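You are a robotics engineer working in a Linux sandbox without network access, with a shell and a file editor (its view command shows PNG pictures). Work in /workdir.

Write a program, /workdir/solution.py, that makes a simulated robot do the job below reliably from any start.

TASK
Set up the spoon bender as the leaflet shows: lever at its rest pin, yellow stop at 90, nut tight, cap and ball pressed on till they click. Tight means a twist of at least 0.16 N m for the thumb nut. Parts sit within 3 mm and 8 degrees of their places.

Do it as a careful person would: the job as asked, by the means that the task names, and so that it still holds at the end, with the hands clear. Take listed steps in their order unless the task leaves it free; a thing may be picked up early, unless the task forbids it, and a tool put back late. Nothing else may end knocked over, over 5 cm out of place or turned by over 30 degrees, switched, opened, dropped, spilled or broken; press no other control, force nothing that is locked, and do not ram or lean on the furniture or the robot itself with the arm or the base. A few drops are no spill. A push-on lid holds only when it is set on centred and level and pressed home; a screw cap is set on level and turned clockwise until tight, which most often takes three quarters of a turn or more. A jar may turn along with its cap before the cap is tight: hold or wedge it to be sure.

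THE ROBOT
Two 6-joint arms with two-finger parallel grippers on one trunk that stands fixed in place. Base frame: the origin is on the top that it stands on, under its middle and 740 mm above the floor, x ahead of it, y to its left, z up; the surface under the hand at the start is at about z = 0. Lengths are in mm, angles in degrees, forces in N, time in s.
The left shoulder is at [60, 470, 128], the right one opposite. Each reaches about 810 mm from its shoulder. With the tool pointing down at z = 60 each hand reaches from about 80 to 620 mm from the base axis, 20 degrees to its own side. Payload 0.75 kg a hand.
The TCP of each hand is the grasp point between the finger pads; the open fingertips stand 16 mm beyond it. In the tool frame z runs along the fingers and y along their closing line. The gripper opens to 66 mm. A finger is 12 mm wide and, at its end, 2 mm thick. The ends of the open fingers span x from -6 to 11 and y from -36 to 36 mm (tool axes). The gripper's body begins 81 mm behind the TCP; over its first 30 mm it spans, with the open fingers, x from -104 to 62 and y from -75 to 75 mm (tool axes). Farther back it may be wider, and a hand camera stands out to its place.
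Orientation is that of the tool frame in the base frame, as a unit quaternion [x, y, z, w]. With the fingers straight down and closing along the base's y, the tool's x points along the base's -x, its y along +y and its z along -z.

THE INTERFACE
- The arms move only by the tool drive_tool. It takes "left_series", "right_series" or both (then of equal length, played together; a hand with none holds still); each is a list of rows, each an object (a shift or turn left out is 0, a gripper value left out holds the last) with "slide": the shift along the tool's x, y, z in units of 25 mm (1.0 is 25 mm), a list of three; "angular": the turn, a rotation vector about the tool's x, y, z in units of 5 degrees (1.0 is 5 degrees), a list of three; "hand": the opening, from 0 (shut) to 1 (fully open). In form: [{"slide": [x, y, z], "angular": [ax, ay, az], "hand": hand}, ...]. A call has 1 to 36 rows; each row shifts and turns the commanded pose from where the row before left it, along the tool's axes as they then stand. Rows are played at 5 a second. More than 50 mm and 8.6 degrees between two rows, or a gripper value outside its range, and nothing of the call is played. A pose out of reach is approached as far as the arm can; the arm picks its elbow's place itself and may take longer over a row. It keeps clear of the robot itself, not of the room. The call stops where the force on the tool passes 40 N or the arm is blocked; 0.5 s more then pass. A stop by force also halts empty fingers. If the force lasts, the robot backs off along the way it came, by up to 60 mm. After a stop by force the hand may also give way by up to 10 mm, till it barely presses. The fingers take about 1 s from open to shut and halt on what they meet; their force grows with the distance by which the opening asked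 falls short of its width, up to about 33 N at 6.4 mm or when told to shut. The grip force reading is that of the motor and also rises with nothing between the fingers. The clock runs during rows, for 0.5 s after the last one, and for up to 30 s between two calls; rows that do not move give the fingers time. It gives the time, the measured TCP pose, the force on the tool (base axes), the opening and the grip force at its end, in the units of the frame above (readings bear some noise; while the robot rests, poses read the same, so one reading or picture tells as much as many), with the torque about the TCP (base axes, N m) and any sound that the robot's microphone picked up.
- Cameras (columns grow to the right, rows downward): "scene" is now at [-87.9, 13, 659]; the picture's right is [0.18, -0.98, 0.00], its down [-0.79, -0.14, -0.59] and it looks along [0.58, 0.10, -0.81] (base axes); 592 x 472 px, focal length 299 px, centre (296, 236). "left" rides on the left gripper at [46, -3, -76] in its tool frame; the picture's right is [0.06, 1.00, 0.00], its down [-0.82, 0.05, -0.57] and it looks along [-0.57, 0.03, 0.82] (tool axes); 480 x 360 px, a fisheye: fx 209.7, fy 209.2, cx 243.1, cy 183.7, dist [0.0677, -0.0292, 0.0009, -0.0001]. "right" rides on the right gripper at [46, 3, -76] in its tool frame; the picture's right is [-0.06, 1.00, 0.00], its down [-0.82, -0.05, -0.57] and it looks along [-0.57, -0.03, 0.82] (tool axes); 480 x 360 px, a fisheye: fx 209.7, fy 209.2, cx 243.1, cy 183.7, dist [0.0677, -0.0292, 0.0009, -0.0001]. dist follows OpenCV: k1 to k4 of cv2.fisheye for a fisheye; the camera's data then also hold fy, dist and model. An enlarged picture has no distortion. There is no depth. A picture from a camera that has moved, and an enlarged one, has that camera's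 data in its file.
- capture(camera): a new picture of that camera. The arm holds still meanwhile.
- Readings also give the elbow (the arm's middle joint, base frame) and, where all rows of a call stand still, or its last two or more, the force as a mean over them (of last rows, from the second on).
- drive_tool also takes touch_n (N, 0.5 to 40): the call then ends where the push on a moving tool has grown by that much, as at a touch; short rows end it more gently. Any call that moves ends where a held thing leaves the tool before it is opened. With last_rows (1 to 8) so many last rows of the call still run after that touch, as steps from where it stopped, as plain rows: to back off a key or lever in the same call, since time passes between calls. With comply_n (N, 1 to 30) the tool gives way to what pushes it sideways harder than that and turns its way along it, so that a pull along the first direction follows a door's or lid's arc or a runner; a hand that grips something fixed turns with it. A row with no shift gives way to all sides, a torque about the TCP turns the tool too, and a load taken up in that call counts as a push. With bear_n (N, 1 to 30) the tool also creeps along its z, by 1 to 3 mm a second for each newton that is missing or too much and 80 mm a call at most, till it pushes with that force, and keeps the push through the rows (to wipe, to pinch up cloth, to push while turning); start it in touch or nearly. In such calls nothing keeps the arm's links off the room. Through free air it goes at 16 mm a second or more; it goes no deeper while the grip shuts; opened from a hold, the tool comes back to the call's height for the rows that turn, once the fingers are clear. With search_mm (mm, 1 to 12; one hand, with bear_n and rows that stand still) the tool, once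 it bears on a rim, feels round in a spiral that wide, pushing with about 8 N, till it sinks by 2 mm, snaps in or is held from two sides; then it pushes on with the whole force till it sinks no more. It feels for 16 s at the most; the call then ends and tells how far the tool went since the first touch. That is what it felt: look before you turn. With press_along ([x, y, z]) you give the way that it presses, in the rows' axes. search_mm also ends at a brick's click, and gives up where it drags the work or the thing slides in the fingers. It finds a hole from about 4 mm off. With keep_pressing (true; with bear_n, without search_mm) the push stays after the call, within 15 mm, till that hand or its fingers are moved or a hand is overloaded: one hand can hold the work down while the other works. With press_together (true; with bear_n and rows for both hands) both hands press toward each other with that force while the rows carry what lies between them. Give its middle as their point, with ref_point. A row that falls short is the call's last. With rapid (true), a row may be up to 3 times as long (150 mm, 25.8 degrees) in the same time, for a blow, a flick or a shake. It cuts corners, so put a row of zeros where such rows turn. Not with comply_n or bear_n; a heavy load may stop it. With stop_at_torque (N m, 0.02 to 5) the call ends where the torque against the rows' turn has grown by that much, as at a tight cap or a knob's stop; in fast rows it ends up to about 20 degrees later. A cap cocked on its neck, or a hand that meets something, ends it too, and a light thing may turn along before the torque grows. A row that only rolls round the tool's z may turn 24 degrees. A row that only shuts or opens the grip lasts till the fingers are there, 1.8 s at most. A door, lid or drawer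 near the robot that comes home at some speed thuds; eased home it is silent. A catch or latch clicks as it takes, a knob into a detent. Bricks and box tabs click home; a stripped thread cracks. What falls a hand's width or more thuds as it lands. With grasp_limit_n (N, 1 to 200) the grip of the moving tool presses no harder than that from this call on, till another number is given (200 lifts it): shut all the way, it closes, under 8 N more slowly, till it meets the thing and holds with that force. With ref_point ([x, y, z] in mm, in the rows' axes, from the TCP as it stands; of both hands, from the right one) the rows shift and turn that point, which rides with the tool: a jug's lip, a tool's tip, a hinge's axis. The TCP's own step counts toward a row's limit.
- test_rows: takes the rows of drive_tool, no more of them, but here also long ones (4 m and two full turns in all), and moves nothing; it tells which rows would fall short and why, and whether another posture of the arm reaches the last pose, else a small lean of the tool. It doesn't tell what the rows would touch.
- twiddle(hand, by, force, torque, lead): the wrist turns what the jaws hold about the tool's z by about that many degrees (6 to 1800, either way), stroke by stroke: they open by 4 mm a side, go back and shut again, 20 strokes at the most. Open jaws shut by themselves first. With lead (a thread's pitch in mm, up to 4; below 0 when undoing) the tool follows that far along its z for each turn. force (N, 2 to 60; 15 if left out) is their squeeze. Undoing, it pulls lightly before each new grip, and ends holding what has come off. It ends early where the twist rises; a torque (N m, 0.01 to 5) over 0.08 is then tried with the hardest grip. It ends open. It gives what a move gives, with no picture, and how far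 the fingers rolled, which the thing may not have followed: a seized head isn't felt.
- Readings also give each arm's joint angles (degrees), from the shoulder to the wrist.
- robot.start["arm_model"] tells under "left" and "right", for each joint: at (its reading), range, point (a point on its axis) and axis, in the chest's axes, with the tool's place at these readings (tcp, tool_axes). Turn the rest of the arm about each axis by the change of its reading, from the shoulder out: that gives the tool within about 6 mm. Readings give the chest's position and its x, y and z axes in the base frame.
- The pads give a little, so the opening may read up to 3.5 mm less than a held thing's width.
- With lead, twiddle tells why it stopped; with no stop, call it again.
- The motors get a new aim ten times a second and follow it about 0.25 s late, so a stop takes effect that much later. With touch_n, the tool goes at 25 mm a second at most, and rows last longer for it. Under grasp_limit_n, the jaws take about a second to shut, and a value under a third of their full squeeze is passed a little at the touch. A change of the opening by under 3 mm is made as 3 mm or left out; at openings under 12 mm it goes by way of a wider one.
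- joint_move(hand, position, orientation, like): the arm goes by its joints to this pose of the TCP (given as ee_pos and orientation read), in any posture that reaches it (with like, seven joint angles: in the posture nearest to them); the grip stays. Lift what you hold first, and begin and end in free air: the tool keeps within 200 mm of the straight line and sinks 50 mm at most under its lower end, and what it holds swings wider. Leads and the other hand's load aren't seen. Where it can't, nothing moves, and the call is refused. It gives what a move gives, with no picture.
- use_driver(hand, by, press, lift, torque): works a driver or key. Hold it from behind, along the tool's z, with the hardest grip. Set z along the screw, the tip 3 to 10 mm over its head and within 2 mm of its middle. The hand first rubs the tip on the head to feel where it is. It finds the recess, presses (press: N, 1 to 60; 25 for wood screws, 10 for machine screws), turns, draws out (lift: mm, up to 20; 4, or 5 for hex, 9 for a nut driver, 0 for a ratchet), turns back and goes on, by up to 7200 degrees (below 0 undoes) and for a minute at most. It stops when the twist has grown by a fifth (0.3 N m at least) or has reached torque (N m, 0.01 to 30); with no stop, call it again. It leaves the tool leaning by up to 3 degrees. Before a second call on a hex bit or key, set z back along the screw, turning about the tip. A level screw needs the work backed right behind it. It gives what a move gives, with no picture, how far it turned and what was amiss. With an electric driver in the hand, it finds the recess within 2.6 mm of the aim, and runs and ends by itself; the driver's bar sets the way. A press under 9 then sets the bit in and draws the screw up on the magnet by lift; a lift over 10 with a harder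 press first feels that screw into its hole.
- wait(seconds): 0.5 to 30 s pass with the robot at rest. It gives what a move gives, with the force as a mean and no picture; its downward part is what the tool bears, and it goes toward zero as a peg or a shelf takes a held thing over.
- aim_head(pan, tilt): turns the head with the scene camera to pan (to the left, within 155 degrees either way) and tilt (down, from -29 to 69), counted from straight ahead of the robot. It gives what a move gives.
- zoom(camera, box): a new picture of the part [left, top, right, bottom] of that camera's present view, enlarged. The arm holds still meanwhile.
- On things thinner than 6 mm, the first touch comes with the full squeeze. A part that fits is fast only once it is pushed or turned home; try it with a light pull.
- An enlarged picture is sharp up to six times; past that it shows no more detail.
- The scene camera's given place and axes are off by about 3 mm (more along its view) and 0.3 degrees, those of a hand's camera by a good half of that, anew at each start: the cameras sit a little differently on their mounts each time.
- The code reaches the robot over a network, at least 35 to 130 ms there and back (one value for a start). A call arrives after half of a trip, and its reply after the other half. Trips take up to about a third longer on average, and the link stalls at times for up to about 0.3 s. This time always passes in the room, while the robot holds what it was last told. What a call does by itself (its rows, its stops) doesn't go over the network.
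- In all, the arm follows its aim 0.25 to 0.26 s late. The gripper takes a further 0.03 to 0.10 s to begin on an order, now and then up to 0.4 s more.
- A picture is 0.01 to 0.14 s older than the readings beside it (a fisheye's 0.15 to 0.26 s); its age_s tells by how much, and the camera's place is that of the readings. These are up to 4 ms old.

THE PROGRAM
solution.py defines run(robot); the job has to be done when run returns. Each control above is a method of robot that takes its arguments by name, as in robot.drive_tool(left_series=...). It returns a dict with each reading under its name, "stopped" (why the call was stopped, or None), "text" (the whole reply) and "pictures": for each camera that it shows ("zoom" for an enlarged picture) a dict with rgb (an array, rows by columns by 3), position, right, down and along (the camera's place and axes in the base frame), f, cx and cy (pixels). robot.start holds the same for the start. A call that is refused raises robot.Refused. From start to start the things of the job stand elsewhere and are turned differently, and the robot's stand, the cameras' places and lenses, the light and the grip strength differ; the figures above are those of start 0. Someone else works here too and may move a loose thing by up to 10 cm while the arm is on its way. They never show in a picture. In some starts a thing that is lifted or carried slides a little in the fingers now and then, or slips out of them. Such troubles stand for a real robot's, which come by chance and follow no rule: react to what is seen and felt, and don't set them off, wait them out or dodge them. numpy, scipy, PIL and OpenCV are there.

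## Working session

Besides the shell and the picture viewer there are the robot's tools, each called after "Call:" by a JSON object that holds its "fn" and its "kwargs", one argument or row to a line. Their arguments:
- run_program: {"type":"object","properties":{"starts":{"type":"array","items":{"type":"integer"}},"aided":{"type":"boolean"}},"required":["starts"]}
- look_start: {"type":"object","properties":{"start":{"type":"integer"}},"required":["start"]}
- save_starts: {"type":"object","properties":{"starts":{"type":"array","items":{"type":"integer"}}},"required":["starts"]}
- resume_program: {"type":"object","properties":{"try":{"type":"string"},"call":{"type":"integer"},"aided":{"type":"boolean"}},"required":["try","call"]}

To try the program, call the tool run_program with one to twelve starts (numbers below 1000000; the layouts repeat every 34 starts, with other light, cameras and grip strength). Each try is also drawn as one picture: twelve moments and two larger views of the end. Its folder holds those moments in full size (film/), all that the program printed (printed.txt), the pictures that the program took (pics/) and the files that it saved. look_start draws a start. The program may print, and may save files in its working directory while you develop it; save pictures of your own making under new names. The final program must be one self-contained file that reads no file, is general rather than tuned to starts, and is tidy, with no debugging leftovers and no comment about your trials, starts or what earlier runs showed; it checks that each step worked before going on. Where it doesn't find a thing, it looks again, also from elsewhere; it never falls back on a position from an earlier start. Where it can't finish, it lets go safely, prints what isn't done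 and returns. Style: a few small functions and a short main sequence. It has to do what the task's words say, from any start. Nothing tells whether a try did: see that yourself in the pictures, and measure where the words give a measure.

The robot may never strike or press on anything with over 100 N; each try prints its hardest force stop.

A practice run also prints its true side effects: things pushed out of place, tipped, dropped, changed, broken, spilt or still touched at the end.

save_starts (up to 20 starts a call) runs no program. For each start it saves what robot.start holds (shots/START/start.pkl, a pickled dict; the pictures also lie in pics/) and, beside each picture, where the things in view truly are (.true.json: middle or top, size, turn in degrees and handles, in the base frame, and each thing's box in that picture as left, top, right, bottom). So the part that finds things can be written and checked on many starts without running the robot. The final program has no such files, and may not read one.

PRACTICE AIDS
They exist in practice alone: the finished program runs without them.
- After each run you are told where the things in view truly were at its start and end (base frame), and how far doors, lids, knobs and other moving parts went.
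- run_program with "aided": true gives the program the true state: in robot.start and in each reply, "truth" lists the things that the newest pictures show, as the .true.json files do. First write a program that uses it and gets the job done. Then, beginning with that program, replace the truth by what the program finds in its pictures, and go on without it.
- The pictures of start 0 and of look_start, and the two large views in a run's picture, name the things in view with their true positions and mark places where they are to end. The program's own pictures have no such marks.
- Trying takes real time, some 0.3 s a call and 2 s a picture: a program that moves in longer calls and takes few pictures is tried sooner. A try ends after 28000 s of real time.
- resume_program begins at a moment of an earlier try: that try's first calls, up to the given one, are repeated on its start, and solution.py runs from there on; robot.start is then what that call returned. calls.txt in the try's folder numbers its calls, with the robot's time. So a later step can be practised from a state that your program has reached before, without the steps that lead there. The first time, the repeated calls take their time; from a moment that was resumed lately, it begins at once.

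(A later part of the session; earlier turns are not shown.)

```bash
cd /workdir; mkdir -p dev/src; cat > dev/src/a_geometry.py <<'EOF'
"""Sets up the spoon bender as its leaflet shows.

Poses are 4 x 4 matrices in the base frame; lengths are in mm and angles in degrees.
The arms calibrate themselves on the blue plate, every part is measured by fitting its
outline to camera pictures, and every step is checked before the next one begins.
"""
from collections import namedtuple

import cv2
import numpy as np
from numpy.linalg import inv, norm
from scipy.ndimage import map_coordinates
from scipy.optimize import least_squares
from scipy.spatial.transform import Rotation


class Trouble(Exception):
    """A step went wrong; the caller may try it again."""


# ---------------------------------------------------------------- poses

def shift(x=0.0, y=0.0, z=0.0):
    pose = np.eye(4)
    pose[:3, 3] = x, y, z
    return pose


def turn(axis, angle):
    i, j = {"x": (1, 2), "y": (2, 0), "z": (0, 1)}[axis]
    c, s = np.cos(np.radians(angle)), np.sin(np.radians(angle))
    pose = np.eye(4)
    pose[i, i], pose[i, j], pose[j, i], pose[j, j] = c, -s, s, c
    return pose


def placed(pose, point):
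    """The same orientation at another point."""
    pose = pose.copy()
    pose[:3, 3] = point
    return pose


def nudge(step):
    """The pose for a shift and a rotation vector."""
    pose = shift(*step[:3])
    pose[:3, :3] = cv2.Rodrigues(np.radians(step[3:]))[0]
    return pose


def step_between(a, b):
    """Shift and rotation vector that lead from a to b, in a's axes."""
    pose = inv(a) @ b
    return np.r_[pose[:3, 3], Rotation.from_matrix(pose[:3, :3]).as_rotvec(degrees=True)]


def carry(pose, points):
    return np.asarray(points, float) @ pose[:3, :3].T + pose[:3, 3]


def heading(vector):
    return np.degrees(np.arctan2(vector[1], vector[0]))


def lean(vector):
    """Angle between a unit vector and the vertical."""
    return np.degrees(np.arccos(np.clip(vector[2], -1, 1)))


def wrapped(angle):
    return (angle + 180) % 360 - 180


def grid(half, pitch):
    """Points of a disc in the xy plane."""
    line = np.arange(-int(half / pitch), int(half / pitch) + 1) * pitch
    points = np.array(np.meshgrid(line, line, [0.0])).reshape(3, -1).T
    return points[norm(points, axis=1) <= half]


EOF
cat > dev/src/c_vision.py <<'EOF'
# ---------------------------------------------------------------- measuring in pictures

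Fit = namedtuple("Fit", "pose support weight")


def camera_pose(picture):
    pose = shift(*picture["position"])
    axes = np.column_stack([picture[key] for key in ("right", "down", "along")])
    pose[:3, :3] = Rotation.from_matrix(axes).as_matrix()
    return pose


class View:
    """An undistorted picture and the pose that it was taken from."""

    def __init__(self, picture, pose):
        self.pose, self.f = pose, picture["f"]
        self.centre = np.array([picture["cx"], picture["cy"]]) - 0.5
        self.rgb = cv2.GaussianBlur(picture["rgb"].astype(np.float32), (0, 0), 0.9)
        self.size = np.array(self.rgb.shape[1::-1])
        red, _, blue = np.moveaxis(self.rgb, 2, 0)
        self.cues = {BLUE: np.log(np.maximum(blue - red, 0) + 12) / 2, LIGHT: np.log(blue + 8)}
        self.tones = np.log(self.rgb + 12)

    def pixels(self, points):
        local = carry(inv(self.pose), points)
        return local[..., :2] / np.maximum(local[..., 2:], 1) * self.f + self.centre

    def shows(self, pixels, border=3):
        return ((pixels > border) & (pixels < self.size - 1 - border)).all(-1)

    def on_level(self, pixels, z):
        """Where the rays through these pixels meet a level plane."""
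        flat = (np.asarray(pixels, float) - self.centre) / self.f
        rays = np.insert(flat, 2, 1, axis=-1) @ self.pose[:3, :3].T
        return self.pose[:3, 3] + rays * (z - self.pose[2, 3]) / np.minimum(rays[..., 2:], -1e-3)

    def outline(self, shape, pose):
        """A shape's visible edge points: own coordinates, pixels, pixel normals and cues."""
        points, tangents, cues = shape(carry(inv(pose), self.pose[:3, 3]))
        pixels = self.pixels(carry(pose, points))
        along = self.pixels(carry(pose, points + 0.1 * tangents)) - pixels
        normals = along[:, ::-1] * [1, -1] / (norm(along, axis=1, keepdims=True) + 1e-9)
        return points, pixels, normals, cues


def sample(image, pixels):
    if image.ndim == 3:
        return np.stack([sample(image[..., k], pixels) for k in range(3)], -1)
    return map_coordinates(image, [pixels[..., 1], pixels[..., 0]], order=1, mode="nearest")


def nearest_edges(view, pixels, normals, cues, reach):
    """For each point: how far along its normal the likeliest edge lies, and whether there is one."""
    steps = np.arange(-reach - 3, reach + 3.1, 0.5)
    line = pixels[:, None] + steps[:, None] * normals[:, None]
    tones, colours = sample(view.tones, line), sample(view.rgb, line)
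    strength = norm(tones[:, 4:] - tones[:, :-4], axis=2) * 2
    for cue, image in view.cues.items():
        profile = sample(image, line[cues == cue])
        strength[cues == cue] = profile[:, 4:] - profile[:, :-4]
    steps, rows = steps[2:-2], np.arange(len(pixels))
    peak = (strength >= np.roll(strength, 1, 1)) & (strength >= np.roll(strength, -1, 1))
    merit = peak * np.sqrt(np.clip(strength, 0, 0.8)) * np.exp(-0.5 * (steps / reach) ** 2)
    best = merit[:, 4:-4].argmax(1) + 4
    near = best[:, None] + np.arange(-3, 4)
    slope = norm(colours[:, 3:-1] - colours[:, 1:-3], axis=2)[rows[:, None], near] ** 4 + 1e-9
    found = peak[rows, best] & (strength[rows, best] > 0.13) & view.shows(pixels)
    return (slope * steps[near]).sum(1) / slope.sum(1), found


def refine(views, shape, guess, spread, reaches=(4, 3, 2, 2), start=None):
    """Pulls a shape onto the edges in the views; spread says how far each of its axes may give."""
    pose, prior = guess if start is None else start, np.diag(np.asarray(spread, float) ** -2)
    for reach in reaches:
        slopes, gaps, shown = [], [], 0
        for view in views:
            points, pixels, normals, cues = view.outline(shape, pose)
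            gap, found = nearest_edges(view, pixels, normals, cues, reach)
            moved = [view.pixels(carry(pose @ nudge(step), points)) for step in np.eye(6) * 0.01]
            slopes.append((((moved - pixels) * normals).sum(2).T * 100)[found])
            gaps.append(gap[found])
            shown += view.shows(pixels).sum()
        slopes, gaps, step = np.vstack(slopes), np.concatenate(gaps), np.zeros(6)
        for scale in np.geomspace(reach, max(0.6, reach / 5), 8):
            trust = (1 + ((gaps - slopes @ step) / scale) ** 2) ** -2 / (2 * scale) ** 2
            weight = slopes.T @ (slopes * trust[:, None])
            step = np.linalg.solve(weight + prior, slopes.T @ (trust * gaps) - prior @ step_between(guess, pose))
        pose = pose @ nudge(step)
    return Fit(pose, (abs(gaps - slopes @ step) < 1).sum() / max(shown, 40), weight)


EOF
cat > dev/src/d_arm.py <<'EOF'
# ---------------------------------------------------------------- the arms

SHOULDER = {"left": shift(60, 470, 128), "right": shift(60, -470, 128)}
JOINT_SIGN = {"left": np.array([-1, 1, 1, -1, 1, -1]), "right": np.ones(6)}
JOINT_LOW = np.array([-170, -100, 6, -100, 14, -168])
JOINT_HIGH = np.array([170, 67, 172, 100, 122, 168])
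UPPER_ARM, FOREARM, HAND = (60, 0, 300), 300, 200
PLAY = np.array([0.22, 0.55, 0.42, 0.05, 0.05, 0.2])      # half of each joint's friction band
DOWN = turn("y", 180)
STILL = {"slide": [0, 0, 0]}


def forward(side, q):
    elbow = SHOULDER[side] @ turn("z", q[0]) @ turn("y", q[1]) @ shift(*UPPER_ARM)
    wrist = elbow @ turn("y", q[2]) @ shift(z=FOREARM)
    return wrist @ turn("z", q[3]) @ turn("y", q[4]) @ turn("z", q[5]) @ shift(z=HAND)


def inverse(side, tool):
    """Joint angles for a tool pose, or None if it is out of reach."""
    x, y, z = carry(inv(SHOULDER[side]) @ tool, [0, 0, -HAND])
    upper, crank = norm(UPPER_ARM), np.arctan2(UPPER_ARM[0], UPPER_ARM[2])
    cosine = (x * x + y * y + z * z - upper ** 2 - FOREARM ** 2) / (2 * upper * FOREARM)
    if abs(cosine) > 1:
        return None
    bend = np.arccos(cosine)
    rise = np.arctan2(np.hypot(x, y), z) - np.arctan2(FOREARM * np.sin(bend), upper + FOREARM * cosine)
    q = np.degrees([np.arctan2(y, x), rise - crank, bend + crank])
    wrist = turn("y", -q[1] - q[2]) @ turn("z", -q[0]) @ tool
    return np.r_[q, heading(wrist[:2, 2]), lean(wrist[:3, 2]), heading([-wrist[2, 0], wrist[2, 1]])]


def rows_through(poses):
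    steps = [step_between(a, b) for a, b in zip(poses, poses[1:])]
    return [{"slide": list(step[:3] / 25), "angular": list(step[3:] / 5)} for step in steps]


class Arm:
    """One arm: its readings, the errors found in them, and its moves in true coordinates."""

    def __init__(self, robot, side):
        self.robot, self.side = robot, side
        self.offsets, self.camera_error = np.zeros(6), np.eye(4)
        self.slack = np.zeros(6)
        self.read(robot.start)
        self.lens = robot.start["pictures"][side]
        self.nominal_mount = inv(self.reading) @ camera_pose(self.lens)
        self.aim = self.q - [0, 0.9, 0.5, 0, 0, 0]

    def read(self, reply):
        self.reply, self.width = reply, reply[self.side + "_gripper_width"]
        self.reading = shift(*reply[self.side + "_ee_pos"])
        self.reading[:3, :3] = Rotation.from_quat(reply[self.side + "_orientation"]).as_matrix()
        q = np.delete(reply[self.side + "_joint angles"], 2) * JOINT_SIGN[self.side]
        grain = np.repeat([0.05, 0.04], 3)
        self.q = q + least_squares(
            lambda d: np.r_[step_between(self.reading, forward(self.side, q + d)) / grain, d / 0.03],
            np.zeros(6), max_nfev=2).x

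    @property
    def tool(self):
        return forward(self.side, self.q + self.offsets)

    @property
    def mount(self):
        return self.nominal_mount @ self.camera_error

    def joints_for(self, tool):
        """Readings at which the tool truly has this pose, or None beyond the joints' ranges."""
        q = inverse(self.side, tool)
        if q is not None and ((q - self.offsets > JOINT_LOW) & (q - self.offsets < JOINT_HIGH)).all():
            return q - self.offsets
        return None

    def drive(self, rows, **options):
        for first in range(0, len(rows), 36):
            self.read(self.robot.drive_tool(**{self.side + "_series": rows[first:first + 36]}, **options))
            if self.reply["stopped"]:
                break
        return self.reply["stopped"]

    def way(self, start, end, pace):
        """Tool poses between two postures: the TCP goes straight, the wrist joints turn evenly."""
        a, b = forward(self.side, start), forward(self.side, end)
        swing = abs(end - start) @ [0.7, 0.3, 0.3, 0.8, 0.8, 1]
        count = int(max(norm(b[:3, 3] - a[:3, 3]) / pace, min(swing / 7, abs(end - start).sum() / 6))) + 1
        return [placed(forward(self.side, start + t * (end - start)), a[:3, 3] + t * (b - a)[:3, 3])
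                for t in np.linspace(0, 1, count + 1)]

    def go(self, tool, pace=30, rest=1, **options):
        """One move toward a true pose, taking up each joint's friction band first."""
        q = inverse(self.side, tool)
        if q is None:
            raise Trouble("a pose is out of reach")
        before, change = self.q, q - self.offsets - self.q
        slack = np.where(abs(change) > 0.04, np.sign(change) * PLAY, self.slack)
        taken_up = self.aim + slack - self.slack
        poses = [forward(self.side, self.aim)] + self.way(taken_up, taken_up + change, pace)[1:]
        lead = self.aim - self.q
        stopped = self.drive(rows_through(poses) + [STILL] * rest, **options)
        self.aim = self.q + lead if stopped else taken_up + change
        moved = self.q - before
        self.slack = np.where(abs(moved) > 0.1, np.sign(moved) * PLAY, slack - 0.3 * np.sign(change) * PLAY)
        if stopped and not options:
            raise Trouble("the arm met something: " + stopped)
        return stopped

    def settle(self, tool, within=0.5, tries=6, pace=12):
        """Moves on until the readings put the tool at a true pose."""
        for _ in range(tries):
            self.go(tool, pace)
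            miss = step_between(self.tool, tool)
            if norm(miss[:2]) < within and abs(miss[2]) < 2 * within and norm(miss[3:]) < 1 + within:
                break

    def jaws(self, width, **options):
        self.drive([{"hand": float(np.clip(width / 66, 0, 1))}, STILL], **options)

    def look(self, point=None, radius=None):
        """An enlarged view round a point, or a wide one."""
        box = [100, 0, 380, 280]
        if point is not None:
            local = carry(inv(self.tool @ self.mount), point)
            angle = np.arctan2(norm(local[:2]), local[2])
            bent = angle * np.polyval([*self.lens["dist"][::-1], 1], angle ** 2) * self.lens["f"]
            half = np.clip(radius / norm(local) * self.lens["f"], 40, 140)
            middle = local[:2] / norm(local[:2]) * bent + [self.lens["cx"], self.lens["cy"]]
            middle = np.clip(middle, half, [480 - half, 360 - half])
            box = [*(middle - half), *(middle + half)]
        picture = self.robot.zoom(camera=self.side, box=[int(v) for v in box])["pictures"]["zoom"]
        raw = camera_pose(picture)
        view = View(picture, self.tool @ inv(forward(self.side, self.q)) @ raw @ self.camera_error)
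        view.raw, view.q, view.tool = raw, self.q, view.pose @ inv(self.mount)
        return view


EOF
cat > dev/src/b_shapes.py <<'EOF'
# ---------------------------------------------------------------- shapes

ANY, BLUE, LIGHT = range(3)          # an edge is any change, or a rise in blueness or lightness

# The plate's frame: origin at the foot of the post, x along the resting lever.
PLATE_TOP = 28.0
PLATE = (-75.1, 140.1, -61.9, 93.3)
PAD, PAD_TOP = (101.4, 128.0, -17.8, 38.1), 8.0
HOLES = {"90": (-22.4, 59.3), "60": (11.2, 62.3), "30": (41.8, 48.0), "lone": (-42.2, -38.0)}
HOLE_RADIUS = 5.15


def segment(a, b, count):
    a, b = np.array(a, float), np.array(b, float)
    points = a + (np.arange(count)[:, None] + 0.5) / count * (b - a)
    return points, np.tile((b - a) / norm(b - a), (count, 1))


def circle(radius, z, count, centre=(0, 0)):
    angle = -np.arange(count) * 2 * np.pi / count
    c, s = np.cos(angle), np.sin(angle)
    return np.c_[centre[0] + radius * c, centre[1] + radius * s, 0 * c + z], np.c_[s, -c, 0 * c]


def sides(box, eye):
    """A rectangle's sides, counter-clockwise, and whether each faces the eye."""
    x0, x1, y0, y1 = box
    corners = [(x0, y0), (x1, y0), (x1, y1), (x0, y1)]
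    return zip(corners, corners[1:] + corners[:1], (eye[1] < y0, eye[0] > x1, eye[1] > y1, eye[0] < x0))


def joined(pieces, cue=ANY):
    points, tangents = (np.vstack(column) for column in zip(*pieces))
    return points, tangents, np.full(len(points), cue)


def plate_shape(eye):
    edges = [segment((*a, 0), (*b, 0), 50) for a, b, _ in sides(PLATE, eye)]
    for a, b, facing in sides(PAD, eye):
        z = 0 if facing else PAD_TOP
        edges.append(segment((*b, z), (*a, z), 10))
    holes = [circle(HOLE_RADIUS, 0, 20, centre) for centre in HOLES.values()]
    return [np.concatenate(pair) for pair in zip(joined(edges, BLUE), joined(holes, LIGHT))]


EOF
cat > dev/src/e_world.py <<'EOF'
# ---------------------------------------------------------------- the bench

PARK = {"left": shift(290, 420, 280) @ DOWN, "right": shift(290, -420, 260) @ DOWN}
ARM_SPREAD = [1, 0.5, 0.7, 3, 3, 3] + [1.2] * 3 + [0.2] * 3      # joint offsets, camera mount
HEAD_SPREAD = [2.5, 2.5, 5, 0.3, 0.3, 0.3]


class Bench:
    """What is known of the bench: the plate, the parts, and the errors of arms and cameras."""

    def __init__(self, robot):
        self.robot = robot
        self.arms = {side: Arm(robot, side) for side in ("left", "right")}
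        self.head_error, self.plate, self.first_plate = np.eye(4), None, None
        self.sightings, self.errors = [], np.zeros(33)

    def look(self, point=None, radius=None):
        """The scene camera's view round a point, or its whole view."""
        if point is None:
            picture = self.overview = self.robot.capture(camera="scene")["pictures"]["scene"]
        else:
            whole = View(self.overview, camera_pose(self.overview) @ self.head_error)
            half = max(radius * whole.f / norm(point - whole.pose[:3, 3]), 39) * np.array([1.254, 1])
            middle = np.clip(whole.pixels(point), half, whole.size - half)
            box = [int(v) for v in (*(middle - half), *(middle + half))]
            picture = self.robot.zoom(camera="scene", box=box)["pictures"]["zoom"]
        view = View(picture, camera_pose(picture) @ self.head_error)
        view.raw = camera_pose(picture)
        return view

    def find_plate(self):
        view = self.look()
        red, green, blue = np.moveaxis(view.rgb, 2, 0)
        spots = view.on_level(np.argwhere((blue > 1.5 * red + 4) & (blue > 1.15 * green))[:, ::-1], PLATE_TOP)
        spots = spots[(spots[:, 0] > 80) & (spots[:, 0] < 700)]
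        if len(spots) < 200:
            raise Trouble("the plate is not in view")
        spots = spots[norm(spots - np.median(spots, axis=0), axis=1) < 150]
        view = self.look(spots.mean(0), 125)
        middle = shift(-np.mean(PLATE[:2]), -np.mean(PLATE[2:]))
        guesses = [shift(*spots.mean(0)) @ turn("z", yaw) @ middle for yaw in range(0, 360, 30)]
        fit = max((refine([view], plate_shape, guess, [30, 30, 6, 0.5, 0.5, 30], (40, 30, 20, 12, 8, 4, 3, 2))
                   for guess in guesses), key=lambda fit: fit.support)
        if fit.support < 0.55:
            raise Trouble("the plate is not clearly seen")
        self.first_plate = shift(*fit.pose[:2, 3], PLATE_TOP) @ turn("z", heading(fit.pose[:2, 0]))
        self.learn(None, view, fit)

    def sight_plate(self, arm, rough=False):
        """Measures the plate with a hand's camera and improves the calibration by it."""
        view = arm.look()
        spread, reaches = ([15] * 3 + [5] * 3, (50, 40, 30, 20, 12, 8, 4, 3, 2)) if rough else \
            ([3] * 3 + [1] * 3, (12, 8, 4, 3, 2))
        fit = refine([view], plate_shape, self.plate, spread, reaches)
        if fit.support > 0.3:
            self.learn(arm, view, fit)
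        return fit.support

    def learn(self, arm, view, fit):
        """Refits all errors to the sightings of the plate so far."""
        tool = np.diag([0.3] * 3 + [0.08] * 3) ** 2
        root = np.linalg.cholesky(inv(inv(fit.weight + 1e-6 * np.eye(6)) + tool)).T
        self.sightings.append((arm, getattr(view, "q", None), view.raw, inv(view.pose) @ fit.pose, root))
        spread = np.r_[ARM_SPREAD, ARM_SPREAD, HEAD_SPREAD, 50, 50, 10]

        def misfit(errors):
            self.adopt(errors)
            misses = [errors / spread]
            for arm, q, raw, seen, root in self.sightings:
                camera = raw @ self.head_error if arm is None else \
                    forward(arm.side, q + arm.offsets) @ inv(forward(arm.side, q)) @ raw @ arm.camera_error
                misses.append(root @ step_between(camera @ seen, self.plate))
            return np.concatenate(misses)

        self.adopt(least_squares(misfit, self.errors, max_nfev=4, x_scale=spread).x)

    def adopt(self, errors):
        self.errors = errors
        for arm, own in zip(self.arms.values(), errors[:24].reshape(2, 12)):
            arm.offsets, arm.camera_error = own[:6], nudge(own[6:])
        self.head_error = nudge(errors[24:30])
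        self.plate = self.first_plate @ shift(*errors[30:32]) @ turn("z", errors[32])


def facing(side, point, yaw=0.0, tilt=0.0):
    """A tool pose at a point: yaw counts from the arm's own direction, tilt points the fingers outward."""
    outward = heading(point - SHOULDER[side][:3, 3])
    return shift(*point) @ turn("z", outward) @ turn("y", -tilt) @ turn("z", yaw) @ DOWN


def calibrate(bench):
    for side, arm in bench.arms.items():
        arm.go(PARK[side])
        arm.jaws(66)
    bench.robot.aim_head(pan=15, tilt=57)
    bench.find_plate()
    middle = carry(bench.plate, [25, 10, 0])
    left, right = bench.arms.values()
    for k, (offset, yaw, tilt) in enumerate([((0, 0, 140), 0, 0), ((0, 0, 110), 70, 0), ((-50, 40, 110), 0, 28),
                                             ((-10, 0, 110), -60, 0), ((-30, -90, 110), -90, -8)]):
        left.go(facing("left", middle + offset, yaw, tilt), rest=3)
        bench.sight_plate(left, rough=k < 3)
    left.go(PARK["left"])
    for k, (offset, yaw, tilt) in enumerate([((-60, -130, 160), 0, 35), ((-110, -150, 130), 30, 15),
                                             ((-10, -130, 130), -40, 30)]):
        right.go(facing("right", middle + offset, yaw, tilt), rest=3)
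        bench.sight_plate(right, rough=True)
    right.go(PARK["right"])


EOF
cat > dev/build.sh <<'EOF'
#!/bin/bash
# usage: build.sh [harness.py]  -> solution.py
cd /workdir; cat dev/src/*.py > dev/sol.py
if [ -n "$1" ]; then cat dev/sol.py dev/hooks.py "$1" > solution.py; else cp dev/sol.py solution.py; fi
python3 -m py_compile solution.py && rm -rf __pycache__
EOF
chmod +x dev/build.sh
cat > dev/hooks.py <<'EOF'

import pickle, time
np.set_printoptions(suppress=True, linewidth=200, precision=2)
_log = open('log.txt', 'w')
def LOG(*a):
    print(*a, file=_log); _log.flush()
def truth_of(reply, name):
    return [t for t in (reply['truth']['things'] if isinstance(reply['truth'], dict) else reply['truth']) if t['name'] == name]
_vi = View.__init__
def _vinit(self, picture, pose):
    _vi(self, picture, pose); self.picture = picture
View.__init__ = _vinit
EOF
cat > dev/p4.py <<'EOF'
def run(robot):
    b=Bench(robot); sp=b.sight_plate
    def sight(arm,rough=False):
        t=time.time(); s=sp(arm,rough); LOG(arm.side,'%.2f'%s,b.errors[:12] if arm.side=='left' else b.errors[12:24],b.errors[24:],time.time()-t); return s
    b.sight_plate=sight
    calibrate(b); LOG(b.plate)
    r=robot.capture(camera='scene'); out=[]
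    L,R=b.arms.values()
    for name in ('thumb nut','roller','forming die','spacer ring','ball handle','bending lever','push cap','angle stop','tall stop'):
        t=truth_of(r,name)[0]; c=np.array(t['centre']); arm=L if c[1]>-20 else R
        if name=='push cap': L.go(PARK['left'])
        for yaw,tilt,d in ((0,0,50),(60,0,45),(0,30,55),(0,48,60)):
            if c[0]>480: tilt=max(tilt,30); yaw/=3
            T=facing(arm.side,c,yaw,tilt)@shift(8,0,-d-t['size'][2]/2)
            if arm.joints_for(T) is None: continue
            arm.go(shift(z=50)@T); arm.settle(T); LOG(name,step_between(arm.tool,T))
            v=arm.look(c,max(t['size'])*0.8 if name!='bending lever' else 100); out.append((name,t,v.picture,v.pose,v.tool,arm.mount))
        arm.go(shift(z=80)@T)
    R.go(PARK['right'])
    for arm in (L,R):
        arm.go(facing(arm.side,np.array([230,300 if arm is L else -100,200])))
        for w in (66,30):
            arm.jaws(w); v=arm.look(carry(arm.tool,[0,0,10]),w*.5+14); out.append(('finger',arm.width,v.picture,v.pose,v.tool,arm.mount))
        arm.go(PARK[arm.side])
    for yaw,tilt in ((0,40),(60,25),(-60,25),(0,0)):
        c=carry(b.plate,[0,0,40]); T=facing('left',c,yaw,tilt)@shift(z=-70); L.jaws(66); L.go(T,rest=3); b.sight_plate(L)
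        v=L.look(c,35); out.append(('post',b.plate,v.picture,v.pose,v.tool,L.mount))
        v=L.look(carry(b.plate,[88,-20,10]),35); out.append(('rest',b.plate,v.picture,v.pose,v.tool,L.mount))
    pickle.dump(out,open('log.pkl','wb'))
EOF
dev/build.sh dev/p4.py
```

```text
(no output)
```

Call:
{"fn": "run_program", "kwargs": {
  "starts": [1],
  "aided": true
}}

```text
start 1: the program crashed; ended at 74 s after 43 calls; force stops 0; side effects: torch leaflet is still touched; picture: runs/008_start1/film.png
truly, at the start (base frame, mm): spacer ring middle [182.0, 179.0, 4.0], turned 57.0 degrees; bending lever middle [344.0, 2.0, 22.0], turned 5.0 degrees; forming die middle [389.0, 391.0, 12.0], turned -175.0 degrees; roller middle [239.0, 410.0, 12.0], turned 82.0 degrees; tall stop middle [577.0, -72.0, 33.0], turned -97.0 degrees; angle stop middle [338.0, -98.0, 21.0], turned 88.0 degrees; thumb nut middle [245.0, 494.0, 12.0], turned 178.0 degrees; push cap middle [145.0, -58.0, 8.0], turned 172.0 degrees; ball handle middle [179.0, 81.0, 15.0], turned 116.0 degrees; leaflet middle [624.0, -490.0, 133.0], turned -90.0 degrees; long tube middle [380.0, -290.0, 10.0], turned 0.0 degrees; clamp bar middle [370.0, -690.0, 6.0], turned -90.0 degrees; long tube middle [400.0, -230.0, 10.0], turned 0.0 degrees; locating stop middle [442.0, -757.0, 29.0], turned -90.0 degrees; locating stop middle [498.0, -757.0, 29.0], turned -90.0 degrees; short tube middle [360.0, -170.0, 10.0], turned 0.0 degrees
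truly, at the end (base frame, mm): spacer ring middle [182.0, 179.0, 4.0], turned 57.0 degrees; bending lever middle [344.0, 2.0, 22.0], turned 5.0 degrees; forming die middle [389.0, 391.0, 12.0], turned -175.0 degrees; roller middle [239.0, 410.0, 12.0], turned 82.0 degrees; tall stop middle [577.0, -72.0, 33.0], turned -97.0 degrees; angle stop middle [338.0, -98.0, 21.0], turned 88.0 degrees; thumb nut middle [342.0, 505.0, 12.0], turned 178.0 degrees; push cap middle [145.0, -58.0, 8.0], turned 172.0 degrees; ball handle middle [179.0, 81.0, 15.0], turned 116.0 degrees; long tube middle [380.0, -290.0, 10.0], turned 0.0 degrees; long tube middle [400.0, -230.0, 10.0], turned 0.0 degrees; short tube middle [360.0, -170.0, 10.0], turned 0.0 degrees; clamp bar middle [370.0, -690.0, 6.0], turned -90.0 degrees; leaflet middle [624.0, -490.0, 133.0], turned -90.0 degrees; short tube middle [480.0, -170.0, 10.0], turned 0.0 degrees
Traceback (most recent call last):
  File "solution.py", line 491, in run
    arm.go(shift(z=50)@T); arm.settle(T); LOG(name,step_between(arm.tool,T))
    ~~~~~~^^^^^^^^^^^^^^^
  File "solution.py", line 322, in go
    raise Trouble("the arm met something: " + stopped)
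<run_path>.Trouble: the arm met something: stopped in row 13 (left hand): the arm was blocked (upper arm on something outside); the commanded pose is now the measured one
```

```bash
cd /workdir; d=$(ls -d runs/* | tail -1); cat $d/log.txt
```

```text
left 0.92 [-0.06  0.03 -0.04 -0.19 -0.96 -3.17 -0.09  0.02  0.03 -0.    0.01 -0.01] [-0.35 -0.46 -1.23  0.02  0.07 -0.05  0.53  0.04 -0.01] 0.7159609794616699
left 0.90 [-0.02  0.03 -0.06 -0.25 -0.75 -3.18 -0.2   0.31  0.2  -0.09  0.03  0.01] [-0.52 -0.34 -1.36  0.02  0.05 -0.07  0.22 -0.3   0.01] 0.7195346355438232
left 0.72 [-0.02 -0.13  0.28 -0.6  -0.82 -3.25  0.04 -0.12 -0.74 -0.2   0.05  0.02] [-0.4   1.2  -3.07 -0.05 -0.01 -0.19  0.2  -3.48  0.17] 0.7906415462493896
left 0.91 [-0.06 -0.18  0.34 -0.58 -0.85 -3.31 -0.2   0.43 -0.28 -0.13  0.06  0.03] [-0.21  1.17 -3.06 -0.05 -0.   -0.19  0.53 -3.33  0.16] 0.6166689395904541
left 0.89 [ 0.03 -0.19  0.41 -0.57 -0.92 -3.18  0.    0.61 -0.43 -0.11  0.05  0.02] [-0.63  0.78 -2.59 -0.03 -0.01 -0.16 -0.14 -2.72  0.13] 0.8276753425598145
right 0.76 [-0.11 -0.21 -0.03  1.   -0.3   1.22 -0.01 -0.02 -0.21 -0.01 -0.    0.01] [-0.59  0.46 -2.25 -0.02 -0.03 -0.21 -0.6  -2.24  0.19] 0.8001506328582764
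right 0.56 [-0.01  0.02  0.08  1.37 -0.85  0.88 -2.45  1.12 -1.07  0.03 -0.18 -0.05] [-0.16  0.21 -2.02 -0.   -0.07 -0.32 -0.81 -1.89  0.33] 0.9902918338775635
right 0.74 [-0.16 -0.08 -0.28  1.69 -0.37  0.42 -3.35  0.76 -1.03  0.29 -0.06  0.05] [ 0.44  0.09 -1.96  0.   -0.11 -0.44 -0.79 -1.75  0.49] 0.8918418884277344
[[  0.01   1.     0.   327.68]
 [ -1.     0.01   0.   180.07]
 [  0.     0.     1.    28.  ]
 [  0.     0.     0.     1.  ]]
thumb nut [1.24 0.55 1.83 0.18 0.61 0.3 ]
thumb nut [-0.27  0.54  1.98 -0.44  0.16  0.17]
```

```bash
cd /workdir && ls && cat dev/build.sh && wc -l dev/src/*.py dev/*.py && cat dev/src/a_geometry.py dev/src/b_shapes.py dev/src/c_vision.py
```

```text
dev
pics
runs
shots
solution.py
start0
view
#!/bin/bash
# usage: build.sh [harness.py]  -> solution.py
cd /workdir; cat dev/src/*.py > dev/sol.py
if [ -n "$1" ]; then cat dev/sol.py dev/hooks.py "$1" > solution.py; else cp dev/sol.py solution.py; fi
python3 -m py_compile solution.py && rm -rf __pycache__
   80 dev/src/a_geometry.py
   45 dev/src/b_shapes.py
   92 dev/src/c_vision.py
  136 dev/src/d_arm.py
  110 dev/src/e_world.py
   28 dev/base.py
   14 dev/err1.py
   37 dev/err2.py
    7 dev/fr.py
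   14 dev/geo.py
   12 dev/hooks.py
   16 dev/kin.py
   13 dev/mont.py
   24 dev/p2.py
   24 dev/p3.py
   29 dev/p4.py
   30 dev/plate0.py
   70 dev/plate1.py
   24 dev/plate2.py
  463 dev/sol.py
 1268 total
"""Sets up the spoon bender as its leaflet shows.

Poses are 4 x 4 matrices in the base frame; lengths are in mm and angles in degrees.
The arms calibrate themselves on the blue plate, every part is measured by fitting its
outline to camera pictures, and every step is checked before the next one begins.
"""
from collections import namedtuple

import cv2
import numpy as np
from numpy.linalg import inv, norm
from scipy.ndimage import map_coordinates
from scipy.optimize import least_squares
from scipy.spatial.transform import Rotation


class Trouble(Exception):
    """A step went wrong; the caller may try it again."""


# ---------------------------------------------------------------- poses

def shift(x=0.0, y=0.0, z=0.0):
    pose = np.eye(4)
    pose[:3, 3] = x, y, z
    return pose


def turn(axis, angle):
    i, j = {"x": (1, 2), "y": (2, 0), "z": (0, 1)}[axis]
    c, s = np.cos(np.radians(angle)), np.sin(np.radians(angle))
    pose = np.eye(4)
    pose[i, i], pose[i, j], pose[j, i], pose[j, j] = c, -s, s, c
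    return pose


def placed(pose, point):
    """The same orientation at another point."""
    pose = pose.copy()
    pose[:3, 3] = point
    return pose


def nudge(step):
    """The pose for a shift and a rotation vector."""
    pose = shift(*step[:3])
    pose[:3, :3] = cv2.Rodrigues(np.radians(step[3:]))[0]
    return pose


def step_between(a, b):
    """Shift and rotation vector that lead from a to b, in a's axes."""
    pose = inv(a) @ b
    return np.r_[pose[:3, 3], Rotation.from_matrix(pose[:3, :3]).as_rotvec(degrees=True)]


def carry(pose, points):
    return np.asarray(points, float) @ pose[:3, :3].T + pose[:3, 3]


def heading(vector):
    return np.degrees(np.arctan2(vector[1], vector[0]))


def lean(vector):
    """Angle between a unit vector and the vertical."""
    return np.degrees(np.arccos(np.clip(vector[2], -1, 1)))


def wrapped(angle):
    return (angle + 180) % 360 - 180


def grid(half, pitch):
    """Points of a disc in the xy plane."""
    line = np.arange(-int(half / pitch), int(half / pitch) + 1) * pitch
    points = np.array(np.meshgrid(line, line, [0.0])).reshape(3, -1).T
    return points[norm(points, axis=1) <= half]


# ---------------------------------------------------------------- shapes

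ANY, BLUE, LIGHT = range(3)          # an edge is any change, or a rise in blueness or lightness

# The plate's frame: origin at the foot of the post, x along the resting lever.
PLATE_TOP = 28.0
PLATE = (-75.1, 140.1, -61.9, 93.3)
PAD, PAD_TOP = (101.4, 128.0, -17.8, 38.1), 8.0
HOLES = {"90": (-22.4, 59.3), "60": (11.2, 62.3), "30": (41.8, 48.0), "lone": (-42.2, -38.0)}
HOLE_RADIUS = 5.15


def segment(a, b, count):
    a, b = np.array(a, float), np.array(b, float)
    points = a + (np.arange(count)[:, None] + 0.5) / count * (b - a)
    return points, np.tile((b - a) / norm(b - a), (count, 1))


def circle(radius, z, count, centre=(0, 0)):
    angle = -np.arange(count) * 2 * np.pi / count
    c, s = np.cos(angle), np.sin(angle)
    return np.c_[centre[0] + radius * c, centre[1] + radius * s, 0 * c + z], np.c_[s, -c, 0 * c]


def sides(box, eye):
    """A rectangle's sides, counter-clockwise, and whether each faces the eye."""
    x0, x1, y0, y1 = box
    corners = [(x0, y0), (x1, y0), (x1, y1), (x0, y1)]
    return zip(corners, corners[1:] + corners[:1], (eye[1] < y0, eye[0] > x1, eye[1] > y1, eye[0] < x0))


def joined(pieces, cue=ANY):
    points, tangents = (np.vstack(column) for column in zip(*pieces))
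    return points, tangents, np.full(len(points), cue)


def plate_shape(eye):
    edges = [segment((*a, 0), (*b, 0), 50) for a, b, _ in sides(PLATE, eye)]
    for a, b, facing in sides(PAD, eye):
        z = 0 if facing else PAD_TOP
        edges.append(segment((*b, z), (*a, z), 10))
    holes = [circle(HOLE_RADIUS, 0, 20, centre) for centre in HOLES.values()]
    return [np.concatenate(pair) for pair in zip(joined(edges, BLUE), joined(holes, LIGHT))]


# ---------------------------------------------------------------- measuring in pictures

Fit = namedtuple("Fit", "pose support weight")


def camera_pose(picture):
    pose = shift(*picture["position"])
    axes = np.column_stack([picture[key] for key in ("right", "down", "along")])
    pose[:3, :3] = Rotation.from_matrix(axes).as_matrix()
    return pose


class View:
    """An undistorted picture and the pose that it was taken from."""

    def __init__(self, picture, pose):
        self.pose, self.f = pose, picture["f"]
        self.centre = np.array([picture["cx"], picture["cy"]]) - 0.5
        self.rgb = cv2.GaussianBlur(picture["rgb"].astype(np.float32), (0, 0), 0.9)
        self.size = np.array(self.rgb.shape[1::-1])
        red, _, blue = np.moveaxis(self.rgb, 2, 0)
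        self.cues = {BLUE: np.log(np.maximum(blue - red, 0) + 12) / 2, LIGHT: np.log(blue + 8)}
        self.tones = np.log(self.rgb + 12)

    def pixels(self, points):
        local = carry(inv(self.pose), points)
        return local[..., :2] / np.maximum(local[..., 2:], 1) * self.f + self.centre

    def shows(self, pixels, border=3):
        return ((pixels > border) & (pixels < self.size - 1 - border)).all(-1)

    def on_level(self, pixels, z):
        """Where the rays through these pixels meet a level plane."""
        flat = (np.asarray(pixels, float) - self.centre) / self.f
        rays = np.insert(flat, 2, 1, axis=-1) @ self.pose[:3, :3].T
        return self.pose[:3, 3] + rays * (z - self.pose[2, 3]) / np.minimum(rays[..., 2:], -1e-3)

    def outline(self, shape, pose):
        """A shape's visible edge points: own coordinates, pixels, pixel normals and cues."""
        points, tangents, cues = shape(carry(inv(pose), self.pose[:3, 3]))
        pixels = self.pixels(carry(pose, points))
        along = self.pixels(carry(pose, points + 0.1 * tangents)) - pixels
        normals = along[:, ::-1] * [1, -1] / (norm(along, axis=1, keepdims=True) + 1e-9)
        return points, pixels, normals, cues


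def sample(image, pixels):
    if image.ndim == 3:
        return np.stack([sample(image[..., k], pixels) for k in range(3)], -1)
    return map_coordinates(image, [pixels[..., 1], pixels[..., 0]], order=1, mode="nearest")


def nearest_edges(view, pixels, normals, cues, reach):
    """For each point: how far along its normal the likeliest edge lies, and whether there is one."""
    steps = np.arange(-reach - 3, reach + 3.1, 0.5)
    line = pixels[:, None] + steps[:, None] * normals[:, None]
    tones, colours = sample(view.tones, line), sample(view.rgb, line)
    strength = norm(tones[:, 4:] - tones[:, :-4], axis=2) * 2
    for cue, image in view.cues.items():
        profile = sample(image, line[cues == cue])
        strength[cues == cue] = profile[:, 4:] - profile[:, :-4]
    steps, rows = steps[2:-2], np.arange(len(pixels))
    peak = (strength >= np.roll(strength, 1, 1)) & (strength >= np.roll(strength, -1, 1))
    merit = peak * np.sqrt(np.clip(strength, 0, 0.8)) * np.exp(-0.5 * (steps / reach) ** 2)
    best = merit[:, 4:-4].argmax(1) + 4
    near = best[:, None] + np.arange(-3, 4)
    slope = norm(colours[:, 3:-1] - colours[:, 1:-3], axis=2)[rows[:, None], near] ** 4 + 1e-9
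    found = peak[rows, best] & (strength[rows, best] > 0.13) & view.shows(pixels)
    return (slope * steps[near]).sum(1) / slope.sum(1), found


def refine(views, shape, guess, spread, reaches=(4, 3, 2, 2), start=None):
    """Pulls a shape onto the edges in the views; spread says how far each of its axes may give."""
    pose, prior = guess if start is None else start, np.diag(np.asarray(spread, float) ** -2)
    for reach in reaches:
        slopes, gaps, shown = [], [], 0
        for view in views:
            points, pixels, normals, cues = view.outline(shape, pose)
            gap, found = nearest_edges(view, pixels, normals, cues, reach)
            moved = [view.pixels(carry(pose @ nudge(step), points)) for step in np.eye(6) * 0.01]
            slopes.append((((moved - pixels) * normals).sum(2).T * 100)[found])
            gaps.append(gap[found])
            shown += view.shows(pixels).sum()
        slopes, gaps, step = np.vstack(slopes), np.concatenate(gaps), np.zeros(6)
        for scale in np.geomspace(reach, max(0.6, reach / 5), 8):
            trust = (1 + ((gaps - slopes @ step) / scale) ** 2) ** -2 / (2 * scale) ** 2
            weight = slopes.T @ (slopes * trust[:, None])
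            step = np.linalg.solve(weight + prior, slopes.T @ (trust * gaps) - prior @ step_between(guess, pose))
        pose = pose @ nudge(step)
    return Fit(pose, (abs(gaps - slopes @ step) < 1).sum() / max(shown, 40), weight)
```

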